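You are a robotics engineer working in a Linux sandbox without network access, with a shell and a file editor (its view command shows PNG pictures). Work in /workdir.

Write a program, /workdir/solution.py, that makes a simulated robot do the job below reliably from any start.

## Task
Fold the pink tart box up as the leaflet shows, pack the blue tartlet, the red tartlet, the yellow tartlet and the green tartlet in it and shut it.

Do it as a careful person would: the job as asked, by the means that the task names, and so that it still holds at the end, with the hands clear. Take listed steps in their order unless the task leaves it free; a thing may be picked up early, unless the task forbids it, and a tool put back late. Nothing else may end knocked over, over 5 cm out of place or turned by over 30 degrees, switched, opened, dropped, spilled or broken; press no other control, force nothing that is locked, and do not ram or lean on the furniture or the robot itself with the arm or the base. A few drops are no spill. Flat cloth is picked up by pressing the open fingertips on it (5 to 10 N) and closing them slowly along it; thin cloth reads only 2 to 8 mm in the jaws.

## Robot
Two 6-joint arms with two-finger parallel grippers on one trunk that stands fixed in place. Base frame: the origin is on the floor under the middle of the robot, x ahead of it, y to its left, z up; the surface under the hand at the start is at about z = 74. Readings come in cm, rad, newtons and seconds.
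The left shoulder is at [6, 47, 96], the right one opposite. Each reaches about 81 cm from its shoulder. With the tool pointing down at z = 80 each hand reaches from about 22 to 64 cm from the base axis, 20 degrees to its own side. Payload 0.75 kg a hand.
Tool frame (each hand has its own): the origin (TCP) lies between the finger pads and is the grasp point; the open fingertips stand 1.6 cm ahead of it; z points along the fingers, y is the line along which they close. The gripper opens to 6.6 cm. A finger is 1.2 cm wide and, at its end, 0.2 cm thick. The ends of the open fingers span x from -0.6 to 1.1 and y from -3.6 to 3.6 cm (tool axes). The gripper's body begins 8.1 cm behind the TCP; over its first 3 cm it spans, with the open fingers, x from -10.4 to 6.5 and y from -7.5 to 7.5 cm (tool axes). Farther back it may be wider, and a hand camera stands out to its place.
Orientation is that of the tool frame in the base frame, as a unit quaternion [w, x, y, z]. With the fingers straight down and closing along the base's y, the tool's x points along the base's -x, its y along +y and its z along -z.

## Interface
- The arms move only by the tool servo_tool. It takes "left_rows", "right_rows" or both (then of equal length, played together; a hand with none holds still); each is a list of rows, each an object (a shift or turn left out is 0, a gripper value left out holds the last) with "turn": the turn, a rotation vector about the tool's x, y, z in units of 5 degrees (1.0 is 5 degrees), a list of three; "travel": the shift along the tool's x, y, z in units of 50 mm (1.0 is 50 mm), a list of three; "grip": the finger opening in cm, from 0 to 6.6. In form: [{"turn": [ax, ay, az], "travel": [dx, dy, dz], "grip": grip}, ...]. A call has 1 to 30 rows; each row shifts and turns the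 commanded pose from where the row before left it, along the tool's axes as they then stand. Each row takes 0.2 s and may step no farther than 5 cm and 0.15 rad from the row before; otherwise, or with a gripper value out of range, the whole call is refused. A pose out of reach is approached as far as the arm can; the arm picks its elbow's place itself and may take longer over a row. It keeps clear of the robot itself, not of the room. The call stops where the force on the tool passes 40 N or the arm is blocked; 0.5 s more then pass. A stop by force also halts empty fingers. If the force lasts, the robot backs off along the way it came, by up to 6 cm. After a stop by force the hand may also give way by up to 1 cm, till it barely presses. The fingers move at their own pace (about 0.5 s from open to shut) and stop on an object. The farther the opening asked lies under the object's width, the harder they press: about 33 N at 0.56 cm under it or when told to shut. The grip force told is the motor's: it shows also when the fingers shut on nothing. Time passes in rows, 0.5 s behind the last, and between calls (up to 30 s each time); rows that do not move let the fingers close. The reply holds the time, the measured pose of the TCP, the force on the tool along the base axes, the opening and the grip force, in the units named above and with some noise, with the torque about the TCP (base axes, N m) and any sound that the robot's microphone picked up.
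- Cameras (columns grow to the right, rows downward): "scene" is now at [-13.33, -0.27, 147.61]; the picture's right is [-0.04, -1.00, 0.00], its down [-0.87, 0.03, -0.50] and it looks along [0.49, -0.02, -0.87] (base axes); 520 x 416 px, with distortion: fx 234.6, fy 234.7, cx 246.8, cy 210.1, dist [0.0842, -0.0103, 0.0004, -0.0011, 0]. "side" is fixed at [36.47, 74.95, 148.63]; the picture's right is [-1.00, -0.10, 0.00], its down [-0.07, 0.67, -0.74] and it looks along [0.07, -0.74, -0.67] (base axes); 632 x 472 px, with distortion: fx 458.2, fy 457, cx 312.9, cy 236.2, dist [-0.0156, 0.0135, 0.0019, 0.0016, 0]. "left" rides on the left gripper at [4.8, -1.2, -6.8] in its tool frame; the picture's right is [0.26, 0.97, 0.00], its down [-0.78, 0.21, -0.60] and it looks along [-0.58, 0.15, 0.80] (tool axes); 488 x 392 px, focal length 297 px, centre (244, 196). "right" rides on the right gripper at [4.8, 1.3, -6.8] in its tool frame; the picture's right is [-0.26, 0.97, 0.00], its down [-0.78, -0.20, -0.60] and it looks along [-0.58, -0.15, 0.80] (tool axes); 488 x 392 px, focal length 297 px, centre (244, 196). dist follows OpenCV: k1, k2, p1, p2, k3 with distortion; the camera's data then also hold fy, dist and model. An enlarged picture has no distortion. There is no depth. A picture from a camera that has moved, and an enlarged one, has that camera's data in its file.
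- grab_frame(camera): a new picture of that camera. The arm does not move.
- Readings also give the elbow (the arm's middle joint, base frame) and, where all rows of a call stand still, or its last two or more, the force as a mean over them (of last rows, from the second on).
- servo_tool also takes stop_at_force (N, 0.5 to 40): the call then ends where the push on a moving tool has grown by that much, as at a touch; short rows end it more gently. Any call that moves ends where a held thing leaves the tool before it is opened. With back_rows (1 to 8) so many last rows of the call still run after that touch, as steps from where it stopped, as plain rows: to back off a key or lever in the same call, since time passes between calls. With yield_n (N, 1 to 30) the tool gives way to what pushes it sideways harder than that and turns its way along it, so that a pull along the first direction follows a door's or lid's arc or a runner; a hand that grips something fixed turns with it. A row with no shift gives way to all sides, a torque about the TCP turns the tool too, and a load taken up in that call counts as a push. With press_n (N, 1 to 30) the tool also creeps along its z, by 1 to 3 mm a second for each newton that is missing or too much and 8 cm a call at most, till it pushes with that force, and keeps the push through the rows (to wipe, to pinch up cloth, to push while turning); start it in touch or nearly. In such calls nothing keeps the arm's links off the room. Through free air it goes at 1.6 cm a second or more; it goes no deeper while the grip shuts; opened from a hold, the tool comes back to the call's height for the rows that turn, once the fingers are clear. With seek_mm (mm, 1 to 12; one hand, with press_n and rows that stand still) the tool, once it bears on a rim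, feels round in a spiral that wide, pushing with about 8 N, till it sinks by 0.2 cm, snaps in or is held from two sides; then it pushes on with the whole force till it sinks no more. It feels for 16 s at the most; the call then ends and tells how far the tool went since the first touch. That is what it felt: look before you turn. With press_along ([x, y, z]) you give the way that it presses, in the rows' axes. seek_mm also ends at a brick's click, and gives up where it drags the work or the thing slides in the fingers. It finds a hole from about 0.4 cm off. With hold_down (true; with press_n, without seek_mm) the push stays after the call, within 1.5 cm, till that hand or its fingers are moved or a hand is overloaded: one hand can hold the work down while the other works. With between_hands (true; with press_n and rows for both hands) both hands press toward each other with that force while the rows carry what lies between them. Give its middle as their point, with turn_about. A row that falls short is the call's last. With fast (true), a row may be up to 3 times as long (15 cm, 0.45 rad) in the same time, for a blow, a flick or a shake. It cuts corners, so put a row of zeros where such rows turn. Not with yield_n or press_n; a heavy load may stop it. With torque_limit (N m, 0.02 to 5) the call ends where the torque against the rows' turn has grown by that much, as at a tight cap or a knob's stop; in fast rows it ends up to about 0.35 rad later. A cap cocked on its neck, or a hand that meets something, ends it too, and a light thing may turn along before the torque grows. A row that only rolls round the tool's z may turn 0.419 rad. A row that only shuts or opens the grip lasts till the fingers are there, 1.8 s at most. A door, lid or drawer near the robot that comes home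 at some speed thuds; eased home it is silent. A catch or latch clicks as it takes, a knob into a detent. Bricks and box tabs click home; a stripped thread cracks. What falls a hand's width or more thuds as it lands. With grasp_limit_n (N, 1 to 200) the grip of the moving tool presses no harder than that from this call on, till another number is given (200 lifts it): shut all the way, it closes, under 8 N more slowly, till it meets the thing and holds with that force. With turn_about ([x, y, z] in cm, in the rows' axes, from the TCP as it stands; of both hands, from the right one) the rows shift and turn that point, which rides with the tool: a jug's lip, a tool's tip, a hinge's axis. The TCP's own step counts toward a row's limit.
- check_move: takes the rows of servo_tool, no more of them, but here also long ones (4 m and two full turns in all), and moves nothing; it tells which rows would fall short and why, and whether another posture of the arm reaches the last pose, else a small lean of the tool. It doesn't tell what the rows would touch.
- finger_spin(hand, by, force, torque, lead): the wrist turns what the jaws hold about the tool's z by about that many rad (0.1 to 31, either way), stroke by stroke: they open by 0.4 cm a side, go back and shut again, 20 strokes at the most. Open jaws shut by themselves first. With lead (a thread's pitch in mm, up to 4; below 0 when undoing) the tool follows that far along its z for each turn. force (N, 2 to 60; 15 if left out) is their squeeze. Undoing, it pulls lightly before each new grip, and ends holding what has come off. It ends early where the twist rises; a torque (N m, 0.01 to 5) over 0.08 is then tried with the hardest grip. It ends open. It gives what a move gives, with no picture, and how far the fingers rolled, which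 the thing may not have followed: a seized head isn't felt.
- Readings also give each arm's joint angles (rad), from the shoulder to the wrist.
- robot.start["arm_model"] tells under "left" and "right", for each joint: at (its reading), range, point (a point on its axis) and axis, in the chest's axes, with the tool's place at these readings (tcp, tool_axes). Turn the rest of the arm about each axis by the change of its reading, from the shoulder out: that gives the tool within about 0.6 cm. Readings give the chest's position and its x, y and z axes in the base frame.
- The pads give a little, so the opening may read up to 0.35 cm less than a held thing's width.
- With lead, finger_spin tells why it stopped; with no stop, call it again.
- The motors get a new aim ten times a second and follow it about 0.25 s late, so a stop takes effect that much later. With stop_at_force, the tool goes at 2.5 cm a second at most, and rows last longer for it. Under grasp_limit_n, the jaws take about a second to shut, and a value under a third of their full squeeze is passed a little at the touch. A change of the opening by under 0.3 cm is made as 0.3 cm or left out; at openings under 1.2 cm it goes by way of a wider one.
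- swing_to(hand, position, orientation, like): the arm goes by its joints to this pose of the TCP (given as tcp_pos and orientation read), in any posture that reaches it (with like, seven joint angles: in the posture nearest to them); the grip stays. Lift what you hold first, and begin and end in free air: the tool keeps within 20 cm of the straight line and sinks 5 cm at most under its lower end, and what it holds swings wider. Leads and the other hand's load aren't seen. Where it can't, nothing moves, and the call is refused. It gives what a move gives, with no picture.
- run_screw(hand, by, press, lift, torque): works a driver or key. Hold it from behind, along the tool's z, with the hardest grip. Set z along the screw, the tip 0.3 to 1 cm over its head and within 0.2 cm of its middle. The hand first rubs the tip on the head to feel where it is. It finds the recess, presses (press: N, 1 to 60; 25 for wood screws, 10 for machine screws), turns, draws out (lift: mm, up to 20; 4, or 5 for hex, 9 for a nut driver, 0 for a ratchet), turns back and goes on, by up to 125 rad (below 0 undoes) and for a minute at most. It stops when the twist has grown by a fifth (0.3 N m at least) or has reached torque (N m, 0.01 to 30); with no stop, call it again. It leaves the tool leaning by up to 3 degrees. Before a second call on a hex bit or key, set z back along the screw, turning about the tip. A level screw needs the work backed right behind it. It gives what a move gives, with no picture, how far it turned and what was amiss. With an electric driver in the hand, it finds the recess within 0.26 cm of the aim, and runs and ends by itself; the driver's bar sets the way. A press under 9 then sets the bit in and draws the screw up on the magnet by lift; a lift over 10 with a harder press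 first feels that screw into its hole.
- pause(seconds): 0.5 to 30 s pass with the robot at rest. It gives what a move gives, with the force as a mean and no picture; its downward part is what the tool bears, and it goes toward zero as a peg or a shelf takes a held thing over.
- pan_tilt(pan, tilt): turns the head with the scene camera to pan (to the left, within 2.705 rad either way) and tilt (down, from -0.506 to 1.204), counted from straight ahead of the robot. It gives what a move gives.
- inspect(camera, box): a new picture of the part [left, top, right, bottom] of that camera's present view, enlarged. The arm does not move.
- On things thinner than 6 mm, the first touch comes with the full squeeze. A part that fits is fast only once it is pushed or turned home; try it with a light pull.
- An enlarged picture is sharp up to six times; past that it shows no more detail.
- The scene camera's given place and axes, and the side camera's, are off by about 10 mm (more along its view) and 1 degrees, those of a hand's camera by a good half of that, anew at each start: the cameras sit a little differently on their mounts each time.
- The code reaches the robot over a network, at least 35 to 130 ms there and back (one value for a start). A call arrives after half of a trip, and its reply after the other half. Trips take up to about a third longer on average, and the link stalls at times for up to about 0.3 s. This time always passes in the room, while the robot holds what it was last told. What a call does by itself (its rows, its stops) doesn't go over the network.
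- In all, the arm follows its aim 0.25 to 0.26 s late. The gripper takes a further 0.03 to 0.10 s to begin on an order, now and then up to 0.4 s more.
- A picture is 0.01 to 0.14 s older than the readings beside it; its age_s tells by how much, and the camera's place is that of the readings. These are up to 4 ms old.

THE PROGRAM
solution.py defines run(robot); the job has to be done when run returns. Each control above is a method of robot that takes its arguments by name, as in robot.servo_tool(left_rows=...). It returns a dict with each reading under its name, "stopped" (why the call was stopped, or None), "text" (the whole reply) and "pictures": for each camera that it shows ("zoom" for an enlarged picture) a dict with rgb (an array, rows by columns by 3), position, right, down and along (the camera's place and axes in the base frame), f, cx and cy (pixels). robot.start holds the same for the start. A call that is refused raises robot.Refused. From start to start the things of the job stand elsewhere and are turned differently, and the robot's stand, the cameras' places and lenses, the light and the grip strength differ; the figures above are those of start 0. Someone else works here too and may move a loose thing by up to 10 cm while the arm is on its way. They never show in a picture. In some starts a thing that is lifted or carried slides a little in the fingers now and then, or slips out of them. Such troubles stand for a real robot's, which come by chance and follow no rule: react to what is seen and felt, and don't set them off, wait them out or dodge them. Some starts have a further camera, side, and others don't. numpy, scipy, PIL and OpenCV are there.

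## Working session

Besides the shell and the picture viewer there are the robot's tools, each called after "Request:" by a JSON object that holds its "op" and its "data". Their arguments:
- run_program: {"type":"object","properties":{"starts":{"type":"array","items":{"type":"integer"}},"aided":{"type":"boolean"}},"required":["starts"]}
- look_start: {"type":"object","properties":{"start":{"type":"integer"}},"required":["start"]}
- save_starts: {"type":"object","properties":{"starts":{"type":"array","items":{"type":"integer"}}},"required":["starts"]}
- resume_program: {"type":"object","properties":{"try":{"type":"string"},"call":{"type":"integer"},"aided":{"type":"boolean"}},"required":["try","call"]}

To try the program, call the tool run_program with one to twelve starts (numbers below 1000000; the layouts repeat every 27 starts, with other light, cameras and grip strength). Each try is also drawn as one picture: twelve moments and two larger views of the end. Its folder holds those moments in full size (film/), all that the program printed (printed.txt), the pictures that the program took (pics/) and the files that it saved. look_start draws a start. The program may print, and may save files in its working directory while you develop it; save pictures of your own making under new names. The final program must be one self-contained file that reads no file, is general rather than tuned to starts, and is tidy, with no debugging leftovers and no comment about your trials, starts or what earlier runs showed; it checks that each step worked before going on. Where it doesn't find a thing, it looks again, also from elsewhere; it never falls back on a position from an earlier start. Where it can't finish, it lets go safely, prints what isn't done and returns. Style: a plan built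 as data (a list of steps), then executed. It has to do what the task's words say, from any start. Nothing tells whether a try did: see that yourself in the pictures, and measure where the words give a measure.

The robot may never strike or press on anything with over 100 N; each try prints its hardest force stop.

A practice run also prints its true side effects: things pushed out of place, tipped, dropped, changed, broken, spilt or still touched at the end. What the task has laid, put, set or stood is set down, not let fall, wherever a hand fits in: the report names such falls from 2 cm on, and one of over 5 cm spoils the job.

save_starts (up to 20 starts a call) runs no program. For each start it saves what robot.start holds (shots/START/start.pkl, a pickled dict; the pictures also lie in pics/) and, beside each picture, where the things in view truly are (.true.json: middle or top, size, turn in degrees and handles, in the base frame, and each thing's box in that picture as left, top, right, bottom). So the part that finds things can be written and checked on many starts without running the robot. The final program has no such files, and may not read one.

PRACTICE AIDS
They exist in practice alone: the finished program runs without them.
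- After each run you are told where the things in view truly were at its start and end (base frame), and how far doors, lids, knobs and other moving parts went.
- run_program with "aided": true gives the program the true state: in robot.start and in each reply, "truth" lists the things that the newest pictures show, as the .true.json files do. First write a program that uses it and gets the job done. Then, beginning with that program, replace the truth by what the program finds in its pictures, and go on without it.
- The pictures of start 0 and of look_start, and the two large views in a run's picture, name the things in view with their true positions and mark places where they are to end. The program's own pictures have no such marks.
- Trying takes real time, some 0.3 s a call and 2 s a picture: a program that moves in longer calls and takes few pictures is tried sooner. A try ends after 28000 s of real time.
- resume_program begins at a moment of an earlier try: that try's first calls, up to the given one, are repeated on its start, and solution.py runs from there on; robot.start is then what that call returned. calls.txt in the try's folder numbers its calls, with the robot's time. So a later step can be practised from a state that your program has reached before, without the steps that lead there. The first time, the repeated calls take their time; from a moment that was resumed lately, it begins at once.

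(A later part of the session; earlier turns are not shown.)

```bash
cd /workdir; cat fin/kin.py fin/box.py fin/see.py fin/track.py
```

```text
from collections import Counter, namedtuple
from functools import partial

import cv2
import numpy as np
from numpy.lib.stride_tricks import sliding_window_view
from scipy.ndimage import gaussian_filter1d, map_coordinates
from scipy.optimize import least_squares
from scipy.spatial import cKDTree
from scipy.spatial.transform import Rotation

SIDE = {"left": 1.0, "right": -1.0}
X, Y, UP = np.eye(3)
TABLE = 74.0


def unit(v):
    v = np.asarray(v, float)
    return v / np.linalg.norm(v)


def rot(v):
    return cv2.Rodrigues(np.asarray(v, float))[0]


def rotvec(R):
    return Rotation.from_matrix(R).as_rotvec()


def frame(R=np.eye(3), p=(0, 0, 0)):
    T = np.eye(4)
    T[:3, :3], T[:3, 3] = R, p
    return T


def inv(T):
    return frame(T[:3, :3].T, -T[:3, :3].T @ T[:3, 3])


def apply(T, pts):
    return np.asarray(pts, float) @ T[:3, :3].T + T[:3, 3]


def wrap(a):
    return (a + np.pi) % (2 * np.pi) - np.pi


def rx(a):
    c, s = np.cos(a), np.sin(a)
    return np.array([[1, 0, 0], [0, c, -s], [0, s, c]])


def ry(a):
    c, s = np.cos(a), np.sin(a)
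    return np.array([[c, 0, s], [0, 1, 0], [-s, 0, c]])


def rz(a):
    c, s = np.cos(a), np.sin(a)
    return np.array([[c, -s, 0], [s, c, 0], [0, 0, 1]])


class Kinematics:
    """Closed-form model of one arm: yaw, shoulder, elbow, forearm roll, wrist pitch, wrist roll."""
    UPPER, BEND, FORE, HAND = 30.594, 0.1974, 30.0, 19.98
    LOW = np.array([-3.054, -1.815, 0.035, -3.054, -1.832, -3.054])
    HIGH = np.array([3.054, 1.221, 3.106, 3.054, 2.199, 3.054])

    def __init__(self, hand):
        self.s = -SIDE[hand]
        self.shoulder = np.array([6.0, 47.0 * SIDE[hand], 96.0])

    def chain(self, q):
        """Elbow, wrist and the tool's frame."""
        A = rz(self.s * q[0])
        elbow = self.shoulder + A @ ry(q[1] + self.BEND) @ [0, 0, self.UPPER]
        F = A @ ry(q[1] + q[2])
        wrist = elbow + F[:, 2] * self.FORE
        R = F @ rz(self.s * q[3]) @ ry(q[4]) @ rz(self.s * q[5])
        return elbow, wrist, frame(R, wrist + R[:, 2] * self.HAND)

    def fk(self, q):
        return self.chain(q)[2]

    def ik(self, T, near=None):
        """Joint angles for a tool frame, or None where the wrist is out of reach."""
        w = T[:3, 3] - T[:3, 2] * self.HAND - self.shoulder
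        yaw, r, d = np.arctan2(w[1], w[0]), np.hypot(w[0], w[1]), np.linalg.norm(w)
        c = (d * d - self.UPPER ** 2 - self.FORE ** 2) / (2 * self.UPPER * self.FORE)
        if abs(c) > 1:
            return None
        fold = np.arccos(c)
        lean = np.arctan2(r, w[2]) - np.arctan2(self.FORE * np.sin(fold), self.UPPER + self.FORE * c)
        q1, q2 = lean - self.BEND, fold + self.BEND
        W = (rz(yaw) @ ry(q1 + q2)).T @ T[:3, :3]
        a, b, g = np.arctan2(W[1, 2], W[0, 2]), np.arccos(np.clip(W[2, 2], -1, 1)), np.arctan2(W[2, 1], -W[2, 0])
        options = [np.array([self.s * yaw, q1, q2, self.s * a, b, self.s * g]),
                   np.array([self.s * yaw, q1, q2, self.s * wrap(a + np.pi), -b, self.s * wrap(g + np.pi)])]
        if near is None:
            return options[0]
        return min(options, key=lambda o: np.abs(o - near).sum() + 9 * np.any((o < self.LOW - 0.08) | (o > self.HIGH + 0.08)))

    def jacobian(self, q):
        T = self.fk(q)
        J = np.zeros((6, 6))
        for j in range(6):
            U = self.fk(q + 1e-5 * np.eye(6)[j])
            D = U[:3, :3] @ T[:3, :3].T
            J[:, j] = np.r_[U[:3, 3] - T[:3, 3], D[2, 1], D[0, 2], D[1, 0]] / 1e-5
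        return J


def read_pose(reply, hand):
    w, x, y, z = reply[hand + "_orientation"]
    return frame(Rotation.from_quat([x, y, z, w]).as_matrix(), reply[hand + "_tcp_pos"])


def read_joints(reply, hand):
    return np.delete(np.array(reply[hand + "_joint angles"], float), 2)
CARD = 0.28
MID = CARD / 2
WING = [(7.7, 14.5), (8.7, 14.65), (9.9, 15.5), (11.3, 17.3), (12.55, 19.7), (12.55, 26.55), (7.7, 28.45)]
EAR = [(8.35, 7.82), (13.7, 7.82), (13.7, 11.7), (12.7, 13.7), (8.35, 13.7)]
HALF = ([(0, -19.87), (2.8, -19.87), (2.9, -20.19), (6.0, -20.19), (6.15, -19.87), (7.7, -19.87), (7.7, -13.86), (8.16, -13.86),
         (8.35, -13.7), (12.7, -13.7), (13.7, -11.7), (13.7, -7.82), (13.87, -7.82), (13.87, 7.82), (13.7, 7.82), (13.7, 11.7),
         (12.7, 13.7), (8.35, 13.7), (8.16, 13.86), (7.7, 13.86)] + WING + [(7.7, 29.16), (7.2, 29.16), (6.1, 33.95), (0, 33.95)])
OUTLINE = np.array(HALF + [(-x, y) for x, y in HALF[-2:0:-1]])
WAYS = {"far": 1, "near": -1}
ENDS = {"front": -1, "back": 1}


def along_outline(polygon, step=0.5):
    """Points along an anticlockwise polygon, and the outward normals there."""
    points, normals = [], []
    for a, b in zip(polygon, np.roll(polygon, -1, 0)):
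        length = np.linalg.norm(b - a)
        if length >= 0.8:
            n = int(length / step)
            points += list(a + ((np.arange(n) + 0.5) / n)[:, None] * (b - a))
            normals += [np.array([b[1] - a[1], a[0] - b[0]]) / length] * n
    return tuple(np.c_[v, np.zeros(len(v))] for v in (points, normals))


def band(half, y0, y1):
    return [(-half, y0), (half, y0), (half, y1), (-half, y1)]


class Panel:
    """A piece of the flat blank, hinged to its parent on a line through root, from which it extends along out."""

    def __init__(self, parent, root, out, corners):
        corners = np.array(corners, float)
        if cv2.contourArea(corners.astype("f4"), True) < 0:
            corners = corners[::-1]
        self.parent, self.root, self.out = parent, np.array([*root, MID]), out
        self.corners = np.c_[corners, np.full(len(corners), MID)]
        self.width = ((self.corners - self.root) @ out).max()
        self.rim, self.rim_out = along_outline(corners, 0.6)
        normals = np.cross(np.roll(self.corners, -1, 0) - self.corners, UP)
        self.normals = np.r_[[UP, -UP], normals].astype("f4")
        self.levels = np.r_[CARD, 0, (normals * self.corners).sum(1)].astype("f4")


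PANELS = {"base": Panel(None, (0, 0), Y, band(8.16, -8.16, 8.16)),
          "front wall": Panel("base", (0, -8.16), -Y, band(8.16, -13.86, -8.16)),
          "wall top": Panel("front wall", (0, -13.86), -Y, band(7.7, -14.53, -13.86)),
          "inner wall": Panel("wall top", (0, -14.53), -Y, band(7.7, -19.87, -14.53)),
          "back wall": Panel("base", (0, 8.16), Y, band(8.16, 8.16, 13.86)),
          "lid": Panel("back wall", (0, 13.86), Y, band(7.7, 13.86, 29.16)),
          "flap": Panel("lid", (0, 29.16), Y, [(-7.2, 29.16), (7.2, 29.16), (6.1, 33.95), (-6.1, 33.95)]),
          **{f"{way} side": Panel("base", (s * 8.16, 0), s * X, np.array(band(2.855, -7.82, 7.82)) + (s * 11.015, 0)) for way, s in WAYS.items()},
          **{f"{way} {end} ear": Panel(f"{way} side", (0, e * 7.82), e * Y, np.array(EAR) * (s, e)) for way, s in WAYS.items() for end, e in ENDS.items()},
          **{f"{way} wing": Panel("lid", (s * 7.7, 0), s * X, np.array(WING) * (s, 1)) for way, s in WAYS.items()}}
HINGES = list(PANELS)[1:]


class Box:
    """The box's place and its hinges' angles in degrees. Its y runs to the lid and its x away from the robot."""

    def __init__(self, x, y, yaw, angle=None):
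        self.place = np.array([x, y, yaw], float)
        self.angle = dict(angle or dict.fromkeys(HINGES, 0.0))
        self.frame = frame(rz(yaw) @ np.diag([np.sign(np.cos(yaw)), 1, 1]), [x, y, TABLE])

    def bent(self, angles):
        return Box(*self.place, {**self.angle, **angles})

    def frames(self):
        frames = {"base": self.frame}
        for name in HINGES:
            panel = PANELS[name]
            R = rot(np.array([panel.out[1], -panel.out[0], 0]) * np.radians(self.angle[name]))
            frames[name] = frames[panel.parent] @ frame(R, panel.root - R @ panel.root)
        return frames

    def cast(self, eye, rays):
        """For each ray the number of the panel that it meets first (-1 for none), and whether on a printed face."""
        depth, hit, face = np.full(len(rays), np.inf), np.full(len(rays), -1), np.zeros(len(rays), bool)
        for i, (name, T) in enumerate(self.frames().items()):
            panel = PANELS[name]
            slope = (panel.normals @ T[:3, :3].T @ rays.T).astype("f4") + 1e-9
            t = (panel.levels - panel.normals @ apply(inv(T), eye)).astype("f4")[:, None] / slope
            enter = np.where(slope < 0, t, -np.inf)
            first = enter.max(0)
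            nearer = (first < np.where(slope > 0, t, np.inf).min(0)) & (first < depth)
            depth[nearer], hit[nearer], face[nearer] = first[nearer], i, (enter[:2].max(0) >= first)[nearer]
        return hit, face
PINK = np.array([0.26, 0.1])


def camera_frame(picture):
    u, _, v = np.linalg.svd(np.c_[picture["right"], picture["down"], picture["along"]])
    return frame(u @ v, picture["position"])


def project(picture, T, points):
    """Pixels and depths of points, T taking them into the camera's frame."""
    P = apply(T, points)
    z = np.maximum(P[..., 2], 1e-3)
    return np.stack([P[..., 0] / z * picture["f"] + picture["cx"], P[..., 1] / z * picture["f"] + picture["cy"]], -1), P[..., 2]


def tints(picture):
    """The logarithms of red and of blue over green, counted from those of the table; zero on what is nearly black."""
    if "tint" not in picture:
        f = cv2.GaussianBlur(picture["rgb"].astype("f4"), (0, 0), 1.0) + 8
        tint = np.log(f[..., ::2] / f[..., 1:2])
        plain = (np.abs(tint - (0.13, -0.21)) < 0.16).all(-1) & (f[..., 1] > 80)
        enough = plain.mean() > 0.02
        picture["table"] = np.median(f[plain, 1]) - 8 if enough else 130
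        picture["tint"] = ((tint - (np.median(tint[plain], 0) if enough else (0.13, -0.21))) * (f.max(-1, keepdims=True) > 55)).astype("f4")
    return picture["tint"]


def top_view(picture, image, corner, size, z, step):
    """An image resampled on a level plane; rows run along x and columns along y."""
    x, y = np.mgrid[:size[0]:step, :size[1]:step]
    uv, depth = project(picture, inv(picture["frame"]), np.stack([x + corner[0], y + corner[1], x * 0 + z], -1))
    uv[depth < 1] = -9
    return cv2.remap(image.astype("f4"), np.clip(uv, -9, 9999).astype("f4"), None, cv2.INTER_LINEAR)
def card_map(picture):
    """How much each pixel looks like the card's pink face, from 0 to 1; not a number on the robot and on tartlets."""
    if "card" not in picture:
        tint = tints(picture)
        pink = tint @ PINK / (PINK @ PINK)
        light = cv2.medianBlur(picture["rgb"], 5)[..., 1] / picture["table"]
        other = (light < 0.6) & (pink < 0.5) | (pink > 2.4) | (np.abs(tint @ [PINK[1], -PINK[0]]) / (PINK @ PINK) > 0.55)
        other = cv2.dilate(cv2.erode(other.astype("u1"), np.ones((5, 5))), np.ones((9, 9)))
        picture["card"] = np.where(other, np.nan, np.clip(pink, 0, 1)).astype("f4")
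    return picture["card"]


def match_edges(picture, box, radius):
    """Edge points in view as (panel's number, point), where they are seen, their normals, and whether they were found."""
    view, eye = inv(picture["frame"]), picture["frame"][:3, 3]
    owner, local, world, tangent = [], [], [], []
    for i, (name, T) in enumerate(box.frames().items()):
        panel = PANELS[name]
        rim = panel.rim + UP * CARD * (apply(inv(T), eye)[2] > MID)
        owner += [i] * len(rim)
        local += list(rim)
        world += list(apply(T, rim))
        tangent += list(np.cross(UP, panel.rim_out) @ T[:3, :3].T)
    owner, local, world = np.array(owner), np.array(local), np.array(world)
    uv = project(picture, view, world)[0]
    normal = (project(picture, view, world + 0.01 * np.array(tangent))[0] - uv)[:, ::-1] * (1, -1)
    normal /= np.linalg.norm(normal, axis=1)[:, None] + 1e-12

    def across(half, keep):
        return uv[keep, None] + np.arange(-half, half + 0.1, 0.5)[:, None] * normal[keep, None]
    pixels = across(6, slice(None))
    rays = np.dstack([(pixels - (picture["cx"], picture["cy"])) / picture["f"], np.ones(pixels.shape[:2])]) @ picture["frame"][:3, :3].T
    hit, face = (v.reshape(pixels.shape[:2]) for v in box.cast(eye, rays.reshape(-1, 3)))
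    model = gaussian_filter1d(face.astype("f4"), 2.6, axis=1)[:, 4:-4]
    keep = (hit[:, 9:-9] == owner[:, None]).any(1) & (np.ptp(model[:, 4:-4], axis=1) > 0.3)
    pixels, model = across(4 + radius, keep), model[keep]
    seen = sliding_window_view(map_coordinates(card_map(picture), [pixels[..., 1], pixels[..., 0]], order=1, cval=np.nan), 17, axis=1)
    shifts = np.arange(-radius, radius + 0.1, 0.5)
    cost = (seen - model[:, None]).var(2) / model.var(1)[:, None] + 2 * (seen - model[:, None]).mean(2) ** 2
    clear = ~np.isnan(cost[:, 2 * radius])
    cost = np.nan_to_num(cost, nan=9.0)
    weight = np.exp(-(cost - cost.min(1)[:, None]) / 0.05)
    best = (cost + 0.15 * (shifts / radius) ** 2).argmin(1)
    weight *= np.abs(np.arange(len(shifts)) - best[:, None]) < 3
    shift = (weight * shifts).sum(1) / (weight.sum(1) + 1e-30)
    found = (cost[np.arange(len(best)), best] < 0.5) & (np.abs(shift) < radius - 0.3)
    return tuple(v[found | clear] for v in (owner[keep], local[keep], uv[keep] + shift[:, None] * normal[keep], normal[keep], found))


def edge_errors(picture, box, match):
    owner, local, seen, normal, _ = match
    T = np.array(list(box.frames().values()))[owner]
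    world = np.einsum("nij,nj->ni", T[:, :3, :3], local) + T[:, :3, 3]
    return ((project(picture, inv(picture["frame"]), world)[0] - seen) * normal).sum(1)


def fit_box(picture, box, doubts, loose=1.0, radii=(12, 6, 3)):
    """Fits the place and the hinges in doubts. Gives the box, and for each panel the counts of edge points that agree and not."""
    spread = np.r_[loose, loose, loose / 12, list(doubts.values())]

    def changed(x):
        x = x * spread
        return Box(*(box.place + x[:3]), {**box.angle, **{name: box.angle[name] + a for name, a in zip(doubts, x[3:])}})
    x = np.zeros(len(spread))
    for radius in radii:
        match = match_edges(picture, changed(x), radius)
        found = [v[match[4]] for v in match]
        for _ in range(3):
            errors = edge_errors(picture, changed(x), found)
            J = np.array([edge_errors(picture, changed(x + 1e-4 * e), found) - errors for e in np.eye(len(x))]) / 1e-4
            weight = 1 / ((radius / 3) ** 2 + 2 * errors ** 2)
            x -= np.linalg.solve(J * weight @ J.T + np.eye(len(x)), J * weight @ errors + x)
    good = match[4] & (np.abs(edge_errors(picture, changed(x), match)) < 1.2)
    return changed(x), np.array([np.bincount(match[0][which], minlength=len(PANELS)) for which in (good, ~good)])


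def merit(votes):
    return votes[0].sum() - 0.7 * votes[1].sum()


def search_box(picture, box, yaws):
    """The box laid where its silhouette covers the pink best, seen from above."""
    corner, step, eye = np.array([0.0, -90.0]), 0.5, picture["frame"][:3, 3]
    evidence = np.nan_to_num(top_view(picture, np.nan_to_num(np.sign(card_map(picture) - 0.55)), corner, (100, 180), TABLE, step))
    options = []
    for yaw in yaws:
        turned, shape = Box(*box.place[:2], yaw, box.angle), np.zeros((161, 161), "f4")
        for name, T in turned.frames().items():
            rays = apply(T, PANELS[name].corners) - eye
            flat = (eye + rays * (TABLE - eye[2]) / rays[:, 2:])[:, :2] - box.place[:2]
            cv2.fillConvexPoly(shape, np.round(flat[:, ::-1] / step + 80).astype("i4"), 1.0)
        score = cv2.filter2D(evidence, -1, 2 * shape - cv2.dilate(shape, np.ones((9, 9))), borderType=cv2.BORDER_CONSTANT)
        options.append((score.max(), *(corner + np.array(np.unravel_index(score.argmax(), score.shape)) * step), yaw))
    return Box(*max(options)[1:], box.angle)
```

```bash
cd /workdir; cat dev/rig.py dev/calib.py dev/tart.py
```

```text
TABLE = 74.0
TIP = 1.6
OPEN = 6.6


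class Failed(Exception):
    """A step that cannot be carried out."""


def delta(x):
    return frame(rot(x[3:]), x[:3])


def blend(A, B, t):
    return frame(A[:3, :3] @ rot(rotvec(A[:3, :3].T @ B[:3, :3]) * t), A[:3, 3] + (B[:3, 3] - A[:3, 3]) * t)


def shifted(T, v):
    return frame(T[:3, :3], T[:3, 3] + v)


class Goal:
    """Where a hand is to be: a pose or joint angles, the finger opening, and the force that it exerts."""

    def __init__(self, at=None, grip=None, push=(0, 0, 0)):
        self.at, self.grip, self.push = at, grip, np.array(push, float)


class Arm:
    """One arm: its aim, the slack of its joints, and the errors of its readings."""
    SLACK = np.array([0.003, 0.019, 0.010, 0.004, 0.006, 0.003])
    SAG = np.array([0, -0.007, 0.001, 0, -0.003, 0])
    STIFF = np.array([43.0, 200.0, 210.0, 78.0, 37.0, 10.0])

    def __init__(self, hand, reply):
        self.hand, self.kin = hand, Kinematics(hand)
        self.offset = np.zeros(6)
        self.mount = np.eye(4)
        self.learnt = np.zeros((2, 6))
        self.grip = reply[hand + "_gripper_width"]
        self.read(reply)
        self.restart()

    def read(self, reply):
        joints = read_joints(reply, self.hand)
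        fine = self.kin.ik(read_pose(reply, self.hand), joints)
        self.q = fine if fine is not None and np.abs(fine - joints).max() < 0.01 else joints
        self.force = np.array(reply[self.hand + "_wrist_force"], float)
        self.width = reply[self.hand + "_gripper_width"]

    def restart(self):
        self.aim, self.way, self.push = self.q.copy(), np.zeros(6), np.zeros(3)
        self.command = self.kin.fk(self.q)

    def point(self):
        return self.aim, self.grip, self.push

    def pose(self):
        return self.kin.fk(self.q + self.offset)

    def goal(self):
        return self.kin.fk(self.aim + self.offset)

    def solve(self, T, near=None):
        """Joint angles that put the tool truly at T with the wrist bent downward, or None."""
        q = self.kin.ik(T)
        if q is None:
            return None
        q = q - self.offset
        return q if np.all(q > self.kin.LOW + [.05, .05, .3, .05, 1.93, .05]) and np.all(q < self.kin.HIGH - 0.05) else None

    def exerted(self, tip=(0, 0, TIP)):
        """The force that a point of the tool exerts, from how far the joints lag behind their command."""
        J = self.kin.jacobian(self.q)
        lever = self.kin.fk(self.q)[:3, :3] @ tip
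        J = (J[:3] + np.cross(J[3:].T, lever).T) / 100
        lag = self.kin.ik(self.command, self.q) - self.q - self.SAG - self.learnt.mean(0)
        doubt = self.SLACK + 0.002
        return np.linalg.lstsq(J.T / (self.STIFF * doubt)[:, None], lag / doubt, rcond=None)[0]

    def learn(self):
        """Corrects the slack of the joints that have come to rest in free air."""
        miss = self.aim - self.q
        for side, way in enumerate((-1, 1)):
            self.learnt[side] = np.clip(self.learnt[side] + np.where(self.way * way > 0.9, miss, 0), -0.018, 0.018)
        self.way = np.where(np.abs(miss) > 0.001, np.sign(miss), self.way)

    def lead(self, q, grip, push):
        """The joint command for an aim: led by the slack the way that each joint moves, and by its give under the push."""
        self.way = np.clip(self.way + 12 * (q - self.aim) / self.SLACK, -1, 1)
        self.aim, self.grip, self.push = q, grip, push
        slack = self.way * self.SLACK + (self.learnt[0] * (1 - self.way) + self.learnt[1] * (1 + self.way)) / 2
        return self.kin.fk(q + self.SAG + slack + self.kin.jacobian(q)[:3].T @ push / 100 / self.STIFF)

    def parts(self, command):
        step = inv(self.command) @ command
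        return int(max(np.linalg.norm(step[:3, 3]) / 4.8, np.linalg.norm(rotvec(step[:3, :3])) / 0.145)) + 1

    def rows(self, command, parts):
        rows, begin = [], self.command
        for i in range(1, parts + 1):
            pose = blend(begin, command, i / parts)
            step, self.command = inv(self.command) @ pose, pose
            rows.append({"travel": (step[:3, 3] / 5).tolist(), "turn": (np.degrees(rotvec(step[:3, :3])) / 5).tolist(),
                         "grip": float(np.clip(self.grip, 0, OPEN))})
        return rows


class Rig:
    """Both arms, moved in true poses of the base frame."""

    def __init__(self, robot):
        self.robot, self.reply, self.heard = robot, robot.start, ""
        self.arm = {hand: Arm(hand, robot.start) for hand in SIDE}

    def take(self, reply):
        self.reply = reply
        self.heard = getattr(self, "heard", "") + " ".join(line for line in reply["text"].split("\n") if line.startswith("heard"))
        for arm in self.arm.values():
            arm.read(reply)
        return reply

    def play(self, paths, **options):
        """Runs one list of (joints, grip, push) for each hand, all of one length."""
        rows = {hand: [] for hand in paths}
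        for points in zip(*paths.values()):
            commands = {hand: self.arm[hand].lead(*point) for hand, point in zip(paths, points)}
            parts = max(self.arm[hand].parts(command) for hand, command in commands.items())
            for hand, command in commands.items():
                rows[hand] += self.arm[hand].rows(command, parts)
        for i in range(0, max(map(len, rows.values())), 30):
            reply = self.take(self.robot.servo_tool(**{hand + "_rows": rows[hand][i:i + 30] for hand in rows}, **options))
            if reply["stopped"] or "out of reach" in reply["text"]:
                for arm in self.arm.values():
                    arm.restart()
                return False
        return True

    def run(self, stages, speed=2.0, joints=False, **options):
        """Goes through stages {hand: pose or (pose, grip)}: on straight lines, or by the joints."""
        hands = [hand for hand in SIDE if any(hand in stage for stage in stages)]
        paths = {hand: [self.arm[hand].point()] for hand in hands}
        for stage in stages:
            n = stage.get("rows", 1)
            while True:
                legs = {hand: self.leg(hand, paths[hand][-1], stage.get(hand), n, joints) for hand in hands}
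                need = max(self.strain(hand, [paths[hand][-1]] + legs[hand], stage.get("speed", speed)) for hand in hands)
                if need <= 1.001:
                    break
                n = max(n + 1, int(n * need))
                if n > 150:
                    raise Failed("a move passes a singular posture")
            for hand in hands:
                paths[hand] += legs[hand]
        return self.play({hand: path[1:] for hand, path in paths.items()}, **options)

    def leg(self, hand, begin, target, n, joints):
        arm, (q, grip, push) = self.arm[hand], begin
        if target is None:
            return [begin] * n
        goal = target if isinstance(target, Goal) else Goal(target)
        target, end_grip = q if goal.at is None else goal.at, grip if goal.grip is None else goal.grip
        start, points = arm.kin.fk(q + arm.offset), []
        end = target if target.ndim == 1 else arm.solve(target, q) if joints else None
        for i in range(1, n + 1):
            q = begin[0] + (end - begin[0]) * i / n if end is not None else arm.solve(blend(start, target, i / n), q)
            if q is None:
                raise Failed(f"the {hand} arm does not reach {np.round(target[:3, 3])}")
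            points.append((q, grip + (end_grip - grip) * i / n, push + (goal.push - push) * i / n))
        return points

    def strain(self, hand, path, speed):
        """The longest step of a path, as a share of what a row may do."""
        poses = [self.arm[hand].kin.fk(q) for q, _, _ in path]
        steps = [inv(a) @ b for a, b in zip(poses, poses[1:])]
        return max(max(np.linalg.norm(s[:3, 3]) for s in steps) / speed, max(np.linalg.norm(rotvec(s[:3, :3])) for s in steps) / 0.1,
                   np.abs(np.diff([q for q, _, _ in path], axis=0)).max() / 0.2)

    def move(self, speed=2.0, joints=False, **stage):
        return self.run([stage], speed, joints)

    def settle(self, *hands, within=0.12):
        """Works off what is left between aim and reading, for hands in free air."""
        for _ in range(3):
            off = [h for h in hands if np.linalg.norm(self.arm[h].pose()[:3, 3] - self.arm[h].goal()[:3, 3]) > within]
            if not off:
                return
            for hand in off:
                self.arm[hand].learn()
            self.play({h: [self.arm[h].point()] for h in off})
from scipy.ndimage import map_coordinates
from scipy.optimize import least_squares


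def camera_frame(picture):
    u, _, v = np.linalg.svd(np.c_[picture["right"], picture["down"], picture["along"]])
    return frame(u @ v, picture["position"])


def project(picture, T, points):
    """Pixels and depths of points, T taking them into the camera's frame."""
    P = apply(T, points)
    z = np.maximum(P[..., 2], 1e-3)
    return np.stack([P[..., 0] / z * picture["f"] + picture["cx"], P[..., 1] / z * picture["f"] + picture["cy"]], -1), P[..., 2]


def pinkness(rgb):
    f = cv2.GaussianBlur(rgb.astype("f4"), (0, 0), 0.8)
    return (f[..., 0] + f[..., 2]) / 2 - f[..., 1], f.max(-1)


def along_outline(polygon, step=0.5):
    points, normals = [], []
    for a, b in zip(polygon, np.roll(polygon, -1, 0)):
        length = np.linalg.norm(b - a)
        if length >= 0.8:
            n = int(length / step)
            points += list(a + ((np.arange(n) + 0.5) / n)[:, None] * (b - a))
            normals += [np.array([b[1] - a[1], a[0] - b[0]]) / length] * n
    return np.array(points), np.array(normals)


RIM, RIM_OUT = (np.c_[v, np.full(len(v), z)] for v, z in zip(along_outline(OUTLINE), (CARD, 0)))


def match_rim(picture, T, radius):
    """Points of the flat blank's rim, the pixels where they are seen, and the edge normals there."""
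    if "pink" not in picture:
        picture["pink"], bright = pinkness(picture["rgb"])
        picture["dark"] = cv2.dilate(cv2.erode((bright < 55).astype("u1"), np.ones((5, 5))), np.ones((11, 11)))
    uv, depth = project(picture, T, RIM)
    n = project(picture, T, RIM + 0.01 * np.cross(UP, RIM_OUT))[0] - uv
    n = np.c_[n[:, 1], -n[:, 0]] / (np.linalg.norm(n, axis=1)[:, None] + 1e-12)
    n *= np.sign(((project(picture, T, RIM + 0.01 * RIM_OUT)[0] - uv) * n).sum(1))[:, None]
    t = np.arange(-radius - 2, radius + 2.1, 0.5)
    S = uv[:, None] + t[None, :, None] * n[:, None]
    value = map_coordinates(picture["pink"], [S[..., 1], S[..., 0]], order=1, cval=np.nan)
    dark = map_coordinates(picture["dark"], [S[..., 1], S[..., 0]], order=0, cval=1)
    drop, t = value[:, :-8] - value[:, 8:], t[4:-4]
    drop[(dark[:, :-8] > 0) | (dark[:, 8:] > 0) | np.isnan(drop)] = 0
    drop *= np.exp(-0.5 * (t / radius / 1.2) ** 2)
    k = drop.argmax(1)
    ok = (drop.max(1) > 10) & (depth > 3) & (k > 0) & (k < len(t) - 1)
    w = np.maximum(drop - 0.6 * drop.max(1)[:, None], 0) * (np.abs(np.arange(len(t)) - k[:, None]) < 6)
    seen = uv + ((w * t).sum(1) / (w.sum(1) + 1e-9))[:, None] * n
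    return RIM[ok], seen[ok], n[ok]


def rim_error(picture, T, match):
    return ((project(picture, T, match[0])[0] - match[1]) * match[2]).sum(1)


def fit_rim(picture, T, radii=(40, 25, 12, 6, 3)):
    """The blank's frame in the camera's, refined from T, with its match and the count of points that agree."""
    x = np.zeros(6)
    for radius in radii:
        match = match_rim(picture, delta(x) @ T, radius)
        if len(match[0]) < 20:
            return T, match, 0
        x = least_squares(lambda x: np.r_[rim_error(picture, delta(x) @ T, match), x / [2, 2, 2, .1, .1, .1] * radius / 6], x,
                          loss="cauchy", f_scale=max(0.7, radius / 5), x_scale=[1, 1, 1, .03, .03, .03]).x
    T = delta(x) @ T
    return T, match, int((np.abs(rim_error(picture, T, match)) < 0.7).sum())


def flat_frame(x, y, yaw):
    return frame(rz(yaw), [x, y, TABLE])


def hand_picture(rig, hand):
    arm = rig.arm[hand]
    picture = dict(rig.robot.grab_frame(camera=hand)["pictures"][hand], hand=hand)
    if not hasattr(arm, "camera"):
        arm.camera = inv(read_pose(rig.robot.start, hand)) @ camera_frame(rig.robot.start["pictures"][hand])
    q = arm.kin.ik(camera_frame(picture) @ inv(arm.camera), arm.q)
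    picture["q"] = q if q is not None and np.abs(q - arm.q).max() < 0.02 else arm.q
    picture["frame"] = hand_camera(rig, picture)
    return picture


def hand_camera(rig, picture):
    arm = rig.arm[picture["hand"]]
    return arm.kin.fk(picture["q"] + arm.offset) @ arm.camera @ arm.mount


def adjust(rig, views, box):
    """Joint offsets, camera mounts and the blank's place that explain all hand views at once."""
    spread = np.r_[np.radians([1.2, 0.5, 0.5, 2.5, 2.5, 2.5]), 0.5, 0.5, 0.8, 0.007, 0.007, 0.007]
    spread = np.r_[spread, spread, 1.5, 1.5, 0.03]

    def use(x):
        for arm, part in zip(rig.arm.values(), (x[:12], x[12:24])):
            arm.offset, arm.mount = part[:6], delta(part[6:])
        return flat_frame(*(np.array(box) + x[24:]))

    def errors(x):
        B = use(x * spread)
        return np.concatenate([rim_error(p, inv(hand_camera(rig, p)) @ B, match) / 2 for p, match in views] + [x])
    fit = least_squares(errors, np.zeros(27), loss="soft_l1")
    return use(fit.x * spread), 2 * np.median(np.abs(fit.fun[:-27]))


def aim_tool(point, azimuth, tilt, roll=0.0, tip=(0, 0, TIP)):
    """The tool leaning by tilt from straight down toward azimuth, with its point tip at point."""
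    R = rz(azimuth) @ ry(np.pi - tilt) @ rz(roll)
    return frame(R, np.asarray(point, float) - R @ tip)


def calibrate(rig, box):
    B, views = flat_frame(*box), []
    middle = apply(B, [0, 7, 0])
    for turn, tilt, roll, distance in ((0, 0.0, 0, 20), (-0.2, 0.5, 0.9, 17), (0.2, 0.3, -0.7, 17), (0, 0.15, 1.5, 15), (0, 0.15, -1.3, 15)):
        stage = {}
        for hand, arm in rig.arm.items():
            for back in np.arange(0, 20, 2.0):
                d = middle - arm.kin.shoulder
                azimuth = np.arctan2(d[1], d[0]) + turn * SIDE[hand]
                T = aim_tool([0, 0, 0], azimuth, tilt, roll * SIDE[hand])
                look = unit(T[:3, :3] @ [-0.4, 0, 0.9])
                T = shifted(T, middle - look * distance - back * unit(d * [1, 1, 0]))
                T[2, 3] = max(T[2, 3], TABLE + 11)
                T[0, 3] = np.clip(T[0, 3], 20, 48)
                T[1, 3] = SIDE[hand] * max(SIDE[hand] * (T[1, 3] - middle[1]), 13) + middle[1]
                q = arm.solve(T)
                if q is not None and q[2] > 0.6 and q[4] > 0.3:
                    stage[hand] = Goal(q, OPEN)
                    break
        if not stage:
            continue
        rig.move(speed=3.0, **stage)
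        for hand in stage:
            picture = hand_picture(rig, hand)
            _, match, good = fit_rim(picture, inv(hand_camera(rig, picture)) @ B)
            if good > 50 and good > 0.75 * len(match[0]):
                views.append((picture, match))
        B, miss = adjust(rig, views, box)
    return B
GLAZE = {"blue": (-0.34, 0.58), "red": (0.9, 0.16), "yellow": (0.2, -0.98), "green": (-0.4, -0.65)}
AROUND = np.c_[np.cos(np.arange(36) * np.pi / 18), np.sin(np.arange(36) * np.pi / 18)]
TARTLET = np.concatenate([np.c_[AROUND * r, np.full(36, z)] for r, z in ((2.45, 0.1), (2.65, 0.8), (2.7, 1.7), (1.9, 2.35), (1.0, 2.8))])


def tints(picture):
    """The logarithms of red and of blue over green, counted from those of the table; zero on the dark robot."""
    if "tint" not in picture:
        f = cv2.GaussianBlur(picture["rgb"].astype("f4"), (0, 0), 1.0) + 8
        tint = np.log(f[..., ::2] / f[..., 1:2])
        plain = (np.abs(tint - (0.13, -0.21)) < 0.16).all(-1) & (f[..., 1] > 80)
        table = np.median(tint[plain], 0) if plain.mean() > 0.02 else (0.13, -0.21)
        picture["tint"] = ((tint - table) * (f.max(-1, keepdims=True) > 55)).astype("f4")
    return picture["tint"]


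def glazed(picture, colour):
    tint, glaze = tints(picture), np.array(GLAZE[colour])
    along, across = tint @ unit(glaze), tint @ unit([glaze[1], -glaze[0]])
    return (along > (0.72 if colour in ("red", "yellow") else 0.5) * np.linalg.norm(glaze)) & (np.abs(across) < 0.33 * along)


def top_view(picture, image, corner, size, z, step):
    """An image resampled on a level plane; rows run along x and columns along y."""
    x, y = np.mgrid[:size[0]:step, :size[1]:step]
    uv, depth = project(picture, inv(picture["frame"]), np.stack([x + corner[0], y + corner[1], x * 0 + z], -1))
    uv[depth < 1] = -9
    return cv2.remap(image.astype("f4"), np.clip(uv, -9, 9999).astype("f4"), None, cv2.INTER_LINEAR)


def spot(picture, colour):
    """How much the best patch of a picture looks like a tartlet of a colour, and where that stands."""
    corner, step = np.array([15.0, -75.0]), 0.25
    glaze = top_view(picture, glazed(picture, colour), corner, (65, 150), TABLE + 2.3, step)
    r = np.hypot(*np.mgrid[-20:21, -20:21]) * step
    disc, ring = r < 2.2, (r > 3.2) & (r < 5)
    score = cv2.filter2D(glaze, -1, disc / disc.sum() - 2 * ring / ring.sum())
    return score.max(), np.r_[corner + np.array(np.unravel_index(score.argmax(), score.shape)) * step, TABLE]


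def fit_tartlet(picture, colour, point, height_doubt=0.4):
    """The middle of a tartlet's foot from its outline in a near picture, and the share of the outline that agrees."""
    view = inv(picture["frame"])
    mask = cv2.morphologyEx((glazed(picture, colour) | (tints(picture)[..., 1] < -0.17)).astype("u1"), cv2.MORPH_OPEN, np.ones((3, 3)))
    v, u = np.nonzero(mask)
    x, share = np.array(point, float), 0.0
    for slack in (0.9, 0.5, 0.3):
        uv, depth = project(picture, view, TARTLET + x)
        scale = picture["f"] / depth.mean()
        reach = np.c_[u, v] @ AROUND.T
        reach = reach[(reach < (uv @ AROUND.T).max(0) + slack * scale).all(1)]
        if len(reach) < 200:
            return x, 0.0

        def errors(p):
            return ((project(picture, view, TARTLET + p)[0] @ AROUND.T).max(0) - reach.max(0) + 1) / scale / 0.15
        x = least_squares(lambda p: np.r_[errors(p), 2 * (p[2] - point[2]) / height_doubt], x, loss="cauchy").x
        share = (np.abs(errors(x)) < 1).mean()
    return x, share
```

```bash
cd /workdir; sed -n 1,270p dev/moves.py
```

```text
from functools import partial
from scipy.spatial import cKDTree
X, Y = np.eye(3)[:2]
MID = CARD / 2
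HALF_TIP = 0.45
STAND = (17.5, 86.0)
SLOTS = [(-3.1, -2.0), (3.1, -2.0), (-3.1, 4.3), (3.1, 4.3)]
FINGERS = np.array([(a * (0.55 + wide * t), b * (0.01 + y + thick * t), TIP - 5.4 * t) for t in np.linspace(0, 1.2, 16)
                    for a in (-1, 0, 1) for b in (-1, 1) for wide, y, thick in ((1.75, 0, 0.52), (1.2, 0.1, 1.5), (0.6, 0.2, 2.5))])
WALLS = cKDTree(np.concatenate([np.linspace(a, b, 60) * (s, 1) for s in (-1, 1) for a, b in (
    ((8.16, -8.16), (8.16, 7.82)), ((0, -7.5), (8.16, -7.5)), ((0, -8.16), (8.16, -8.16)), ((2.3, 7.82), (8.16, 7.82)),
    ((7.5, 14.5), (7.5, 28.5)), ((0, 29.16), (7.2, 29.16)))]))


def stance(toward_x=0.0, toward_y=0.0, roll=0.0):
    """A tool that points down, rolled (0: closing along y), its wrist then leant toward y and toward x; in degrees."""
    a, b, c = np.radians([toward_x, toward_y, roll])
    return ry(a) @ rx(-b) @ rz(c) @ ry(np.pi)


def arc(out, angle):
    """The direction of a panel that lay along out and is raised by angle (degrees)."""
    return out * np.cos(np.radians(angle)) + UP * np.sin(np.radians(angle))


def hand_balls(arm, q, grip):
    """Middles and radii of balls that enclose a hand and its forearm."""
    elbow, wrist, T = arm.kin.chain(q + arm.offset)
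    balls = ([(0, y, -8.4, 2.2) for y in (-6, -3, 0, 3, 6)] + [(x, 0, -12.6, 3.1) for x in (-10.5, -7, -3.5)]
             + [(5, -1.2 * SIDE[arm.hand], -8, 1.9), (0, 0, -12, 4), (0, 0, -17, 4.2)]
             + [(0, s * (grip / 2 + y), z, r) for s in (-1, 1) for y, z, r in ((1.6, -5, 2.2), (0.8, -1.8, 1.4))])
    balls = np.array(balls, float)
    fore = wrist + np.linspace(0, 1, 7)[:, None] * (elbow - wrist)
    return np.r_[apply(T, balls[:, :3]), fore], np.r_[balls[:, 3], np.full(7, 4.2)]


class Bench:
    """Moves given in the box's frame: y to the lid, x away from the robot, mirrored where the lid lies to the right."""

    def __init__(self, rig, B):
        self.rig = rig
        self.mirror = np.diag([1.0, np.sign(B[0, 0]), 1.0, 1.0])
        self.front, self.back = ("right", "left") if B[0, 0] > 0 else ("left", "right")
        self.B = B @ np.diag([np.sign(B[0, 0]), 1.0, 1.0, 1.0])

    def goal(self, R, point, grip=0.0, finger=None, push=(0, 0, 0), corner=-UP):
        """The tool turned as R with a fingertip's corner at point; finger and corner are the ways in which they lie."""
        y = 0.0 if finger is None else np.sign(R[:, 1] @ finger) * grip / 2
        tip = np.array([HALF_TIP * np.clip(R[:, 0] @ corner * 5, -1, 1), y, TIP])
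        goal = Goal(self.B @ frame(R, point - R @ tip) @ self.mirror, grip, self.B[:3, :3] @ push)
        goal.tip = self.mirror[:3, :3] @ tip
        return goal

    def leeway(self, hand, goals):
        """How well a path keeps off joint limits, the table, the robot's stand and the other hand; 1 or more is good."""
        arm, other = self.rig.arm[hand], self.rig.arm["left" if hand == "right" else "right"]
        there, size = hand_balls(other, other.aim, other.grip)
        worst = []
        for goal in goals:
            q = arm.solve(goal.at)
            if q is None:
                return -9.0
            here, radii = hand_balls(arm, q, goal.grip)
            inside = np.abs(apply(inv(self.B), here[:11])[:, :2]).max(1) < 8.2 + radii[:11] / 2
            worst.append([(q[4] - 0.1) / 0.25, (q[2] - 0.4) / 0.45, (3.0 - abs(q[3])) / 0.2, (3.0 - abs(q[5])) / 0.15,
                          (np.linalg.norm(here[:, None] - there, axis=2) - radii[:, None] - size).min() / 1.5,
                          (np.where(inside, here[:11, 2] - 4.0, here[:11, 2]) - radii[:11] - TABLE).min() / 2.5,
                          (np.maximum(here[:, 0] - STAND[0], here[:, 2] - STAND[1]) - radii).min() / 0.5])
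        self.why = np.min(worst, 0).round(1)
        return np.min(worst)

    def choose(self, hand, path, options):
        """The first of some options whose path has enough leeway, else the one with the most."""
        scores = [min(self.leeway(hand, path(option)), 1.0) for option in options]
        best = options[int(np.argmax(scores))]
        self.leeway(hand, path(best)); note(self, "choose %s %s" % (best, self.why))
        if max(scores) < 0:
            raise Failed(f"the {hand} hand has no room")
        return best

    def where(self, hand, goal):
        """Where the point that a goal places truly is."""
        return apply(inv(self.B) @ self.rig.arm[hand].pose(), goal.tip)

    def run(self, hand, goals, speed=2.0, rows=1, **options):
        if not self.rig.run([{hand: goal, "rows": rows} for goal in goals], speed, **options):
            raise Failed(f"the {hand} hand was stopped")

    def rise(self, hand, height=14.0, grip=None):
        arm = self.rig.arm[hand]
        T = arm.goal()
        self.run(hand, [Goal(shifted(T, UP * max(TABLE + height - T[2, 3], 0)), grip)], 3.0)

    def park(self, hand):
        self.rise(hand)
        s = SIDE[hand]
        self.rig.move(3.5, True, **{hand: Goal(frame(stance(-10, 10 * s, -45 * s), [32, 30 * s, TABLE + 22]))})

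    def hover(self, hand, goal, gap=1.0, height=12.0, settle=True):
        """Comes down from above to rest a gap over a goal."""
        T = goal.at
        if not self.rig.move(3.5, True, **{hand: Goal(shifted(T, UP * max(TABLE + height - T[2, 3], gap)), goal.grip)}):
            raise Failed(f"the {hand} hand was stopped")
        self.run(hand, [Goal(shifted(T, UP * gap))])
        if settle:
            self.rig.settle(hand)

    def plant(self, hand, goal, force):
        self.run(hand, [goal, Goal(push=-UP * force)], rows=3)

    def bear(self, hand, reading):
        """Presses harder till the hand's force reading has come up to a value."""
        arm = self.rig.arm[hand]
        for _ in range(4):
            missing = reading - np.linalg.norm(arm.force)
            if missing > 1.2:
                self.run(hand, [Goal(push=arm.push - UP * min(missing / 1.7, 5))] * 4)

    def hold(self, hand, R, x, y, force=14.0):
        goal = self.goal(R, [x, y, CARD])
        self.hover(hand, goal)
        self.plant(hand, goal, force)

    def insist(self, hand, goal, normal, times=4, wait=1.5):
        """Changes the push along a normal until the fingertip rests at its goal."""
        arm, n = self.rig.arm[hand], self.B[:3, :3] @ normal
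        for _ in range(times):
            self.rig.take(self.rig.robot.pause(seconds=wait))
            miss = (apply(goal.at, goal.tip) - apply(arm.pose(), goal.tip)) @ n
            give = ((arm.kin.jacobian(arm.q)[:3].T @ n) ** 2 / arm.STIFF).sum() / 100
            note(self, "insist %.2f %.1f" % (miss, arm.push @ n), hand, goal)
            if abs(miss) > 0.08:
                self.run(hand, [Goal(push=arm.push + n * np.clip(miss / give, -3, 3))], rows=2)

    def wait(self, seconds):
        self.rig.take(self.rig.robot.pause(seconds=seconds))

    def prying(self, how, hinge, out, width, angle, shut=0.0, push=(0, 0, 0)):
        """The hand astride a flat panel, rocked by an angle over the fingertip at the hinge."""
        R = rot(np.cross(out, UP) * np.radians(angle - 3)) @ stance(*how)
        return self.goal(R, hinge - out * 0.25 + UP * MID, width + 0.85 - shut, -out, push)

    def pry(self, hand, how, hinge, out, width, angle=36):
        """Lifts a flat panel's edge: pinches it between hinge and edge, and rocks the hand over the inner fingertip."""
        at, arm = partial(self.prying, how, hinge, out, width), self.rig.arm[hand]

        def squeeze(a):
            goal = at(a, 0.35, -UP * 11)
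            goal.grip = width - 1.8
            return goal
        for attempt in range(4):
            self.hover(hand, at(0))
            self.plant(hand, at(0), 11)
            note(self, "planted", hand, at(0))
            self.run(hand, [squeeze(a) for a in np.arange(0, 4.5, 0.8)], rows=2, grasp_limit_n=6)
            g = lambda a: at(a, width + 0.85 - arm.width)
            note(self, "pinched", hand, g(5))
            if arm.width > width - 1.2:
                self.run(hand, [squeeze(a) for a in range(6, angle + 1, 2)])
                self.wait(3)
                note(self, "pried", hand, g(angle))
            held = arm.width > width - 1.4
            self.run(hand, [at(angle if held else 5, 0, -UP * 3)], rows=3)
            self.run(hand, [at(2)], rows=3, grasp_limit_n=200)
            if held:
                return
            self.rise(hand)
            self.locate()
        raise Failed("a panel's edge could not be lifted")

    def sweeping(self, how, hinge, out, width, angle, force=0.0):
        """The outer fingertip behind a panel that is raised by an angle."""
        along, normal = arc(out, angle), arc(out, angle + 90)
        if angle < 90:
            point = hinge + along * (width - min((90 - angle) / 45, 1)) - UP * 1.3 + out * MID
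        else:
            point = hinge + along * (width - 1.3) - normal * MID
        point[2] = max(point[2], 0.4)
        return self.goal(stance(*how), point, width + 0.7, out, normal * force * min(angle / 90, 1))

    def crease(self, hand, stances, hinge, out, width, angle, force, now=0):
        """Pries a flat panel up, takes it round its hinge, and holds it overbent till the crease has set."""
        self.locate()
        hinge = np.array([*hinge, MID])
        how = self.choose(hand, lambda how: [self.prying(how, hinge, out, width, a) for a in (0, 18, 36)]
                          + [self.sweeping(how, hinge, out, width, a) for a in (45, 90, angle)], stances)
        at = partial(self.sweeping, how, hinge, out, width, force=force)
        if now < 45:
            self.pry(hand, how, hinge, out, width)
            self.run(hand, [at(15)], 0.5)
        else:
            self.hover(hand, at(now - 30), 0.0, settle=False)
        self.run(hand, [at(a) for a in np.arange(max(21, now - 25), 90, 7.0)])
        note(self, "up", hand, at(84))
        self.run(hand, [at(a) for a in np.linspace(90, angle, 9)])
        self.insist(hand, at(angle), arc(out, angle + 90))
        note(self, "set", hand, at(angle), shot=1)
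        self.run(hand, [at(a, force=0) for a in np.linspace(angle, 100, 5)] + [self.goal(stance(*how), hinge + out * 1.5 + UP * (width - 0.5), width + 0.7, out)])
        self.rise(hand)
        note(self, "free")

    def tuck(self, hand, stances, s, e, angle=150):
        """Turns an ear in with the outer finger, then pinches it against its side till the crease has set."""
        self.locate()
        root, outward = np.array([s * 8.16, e * 7.82, 1.8]), s * X

        def along(a):
            return e * Y * np.cos(np.radians(a)) - outward * np.sin(np.radians(a))

        def turn(how, a, gap=0.0):
            return self.goal(stance(*how), root + along(a) * 4.3 - along(a + 90) * (MID + gap), min(OPEN, 3.0 - min(a, 0) / 12), outward, along(a + 90) * max(a, 0) / 90, -e * Y)

        def pinch(how, a, gap=0.0):
            point = root + along(a) * 4.3 - along(a + 90) * (MID + gap)
            grip = min(OPEN, (root - point) @ outward + MID + max(135 - a, 0) / 25)
            return self.goal(stance(*how), point, grip, -outward, corner=-e * Y)
        how = self.choose(hand, lambda how: [turn(how, -45, 1.6), turn(how, 95), pinch(how, 28, 1.2), pinch(how, 90), pinch(how, angle)], stances)
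        self.hover(hand, turn(how, -45, 1.6), 0.0, settle=False)
        self.run(hand, [turn(how, -30, 1.0), turn(how, -15, 0.4)] + [turn(how, a) for a in range(0, 101, 10)], 0.9)
        self.wait(3)
        note(self, "turned", hand, turn(how, 100), shot=1)
        self.run(hand, [turn(how, a) for a in range(80, 39, -20)] + [turn(how, 35, 0.5)])
        self.rise(hand, 9.5)
        self.hover(hand, pinch(how, 28, 1.2), 0.0, 9.5)
        note(self, "again", hand, pinch(how, 28, 1.2))
        self.run(hand, [pinch(how, a) for a in np.linspace(45, angle, 15)])
        self.wait(9)
        note(self, "nipped", hand, pinch(how, angle), shot=1)
        self.run(hand, [pinch(how, a) for a in np.linspace(angle, 90, 5)] + [pinch(how, 85, 1.0)])
        self.rise(hand)
        note(self, "free")

    @staticmethod
    def chain(wall, bend, reach):
        """A point of the inner wall, with the front wall raised by one angle and the inner wall bent from it by another."""
        return np.array([0, -8.16, MID]) + arc(-Y, wall) * 5.7 + arc(-Y, wall + np.interp(bend, [0, 110, 180], [0, 18, 75])) * 0.67 + arc(-Y, wall + bend) * reach

    def through(self, at, *keys, n=4):
        return [at(*v) for a, b in zip(keys, keys[1:]) for v in np.linspace(a, b, n + 1)[1:]]

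    def raise_front(self, hand, stances):
        """Takes the inner wall by its faces, stands the front wall up by it, and holds it till the crease has set."""
        self.locate()
        hinge = np.array([0, -14.53, MID])
        how = self.choose(hand, lambda how: [self.prying(how, hinge, -Y, 5.34, a) for a in (0, 18, 36)], stances)
        self.pry(hand, how, hinge, -Y, 5.34)

        def lift(wall, bend, lap, grip):
            point = self.chain(wall, bend, 5.34 - min((90 - wall - bend) / 45, 1)) - UP * lap - Y * MID
            point[2] = max(point[2], 0.4)
            return self.goal(stance(*how), point, grip, -Y)

        def carry(wall, bend, grip, force):
            return self.goal(stance(how[0], wall + bend - 90, how[2]), self.chain(wall, bend, 2.9), grip, push=Y * force)
        self.run(hand, [lift(0, 15, 1.3, 6.0)], 0.5)
        self.run(hand, self.through(lift, (0, 15, 1.3, 6.0), (0, 35, 1.3, 5.0), (3, 60, 1.6, 3.5), (10, 80, 2.4, 1.6), n=5), 0.6)
        note(self, "lifted", hand, lift(10, 80, 2.4, 1.6), shot=1, az=180, el=10)
        self.run(hand, [carry(10, 80, 0, 1)], rows=4)
        note(self, "taken", hand, carry(10, 80, 0, 1), shot=1, az=180, el=10)
        self.run(hand, self.through(carry, (10, 80, 0, 1), (50, 42, 0, 2), (86, 10, 0, 2), n=7))
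        self.wait(8)
        note(self, "up", hand, carry(86, 10, 0, 2), shot=2, az=180, el=10)
        self.run(hand, self.through(carry, (86, 10, 0, 2), (55, 22, 0, 0), (55, 22, 3, 0)))
        self.run(hand, [Goal(self.rig.arm[hand].goal() @ frame(p=[0, 0, -4.5]))])
        note(self, "free", shot=1, az=180, el=10)

    def roll(self, hand, holder, x=3.5):
        """Curls the inner wall over the ears with one finger while the other backs the front wall, and pinches it."""
        self.locate()
        self.rig.heard = ""
```

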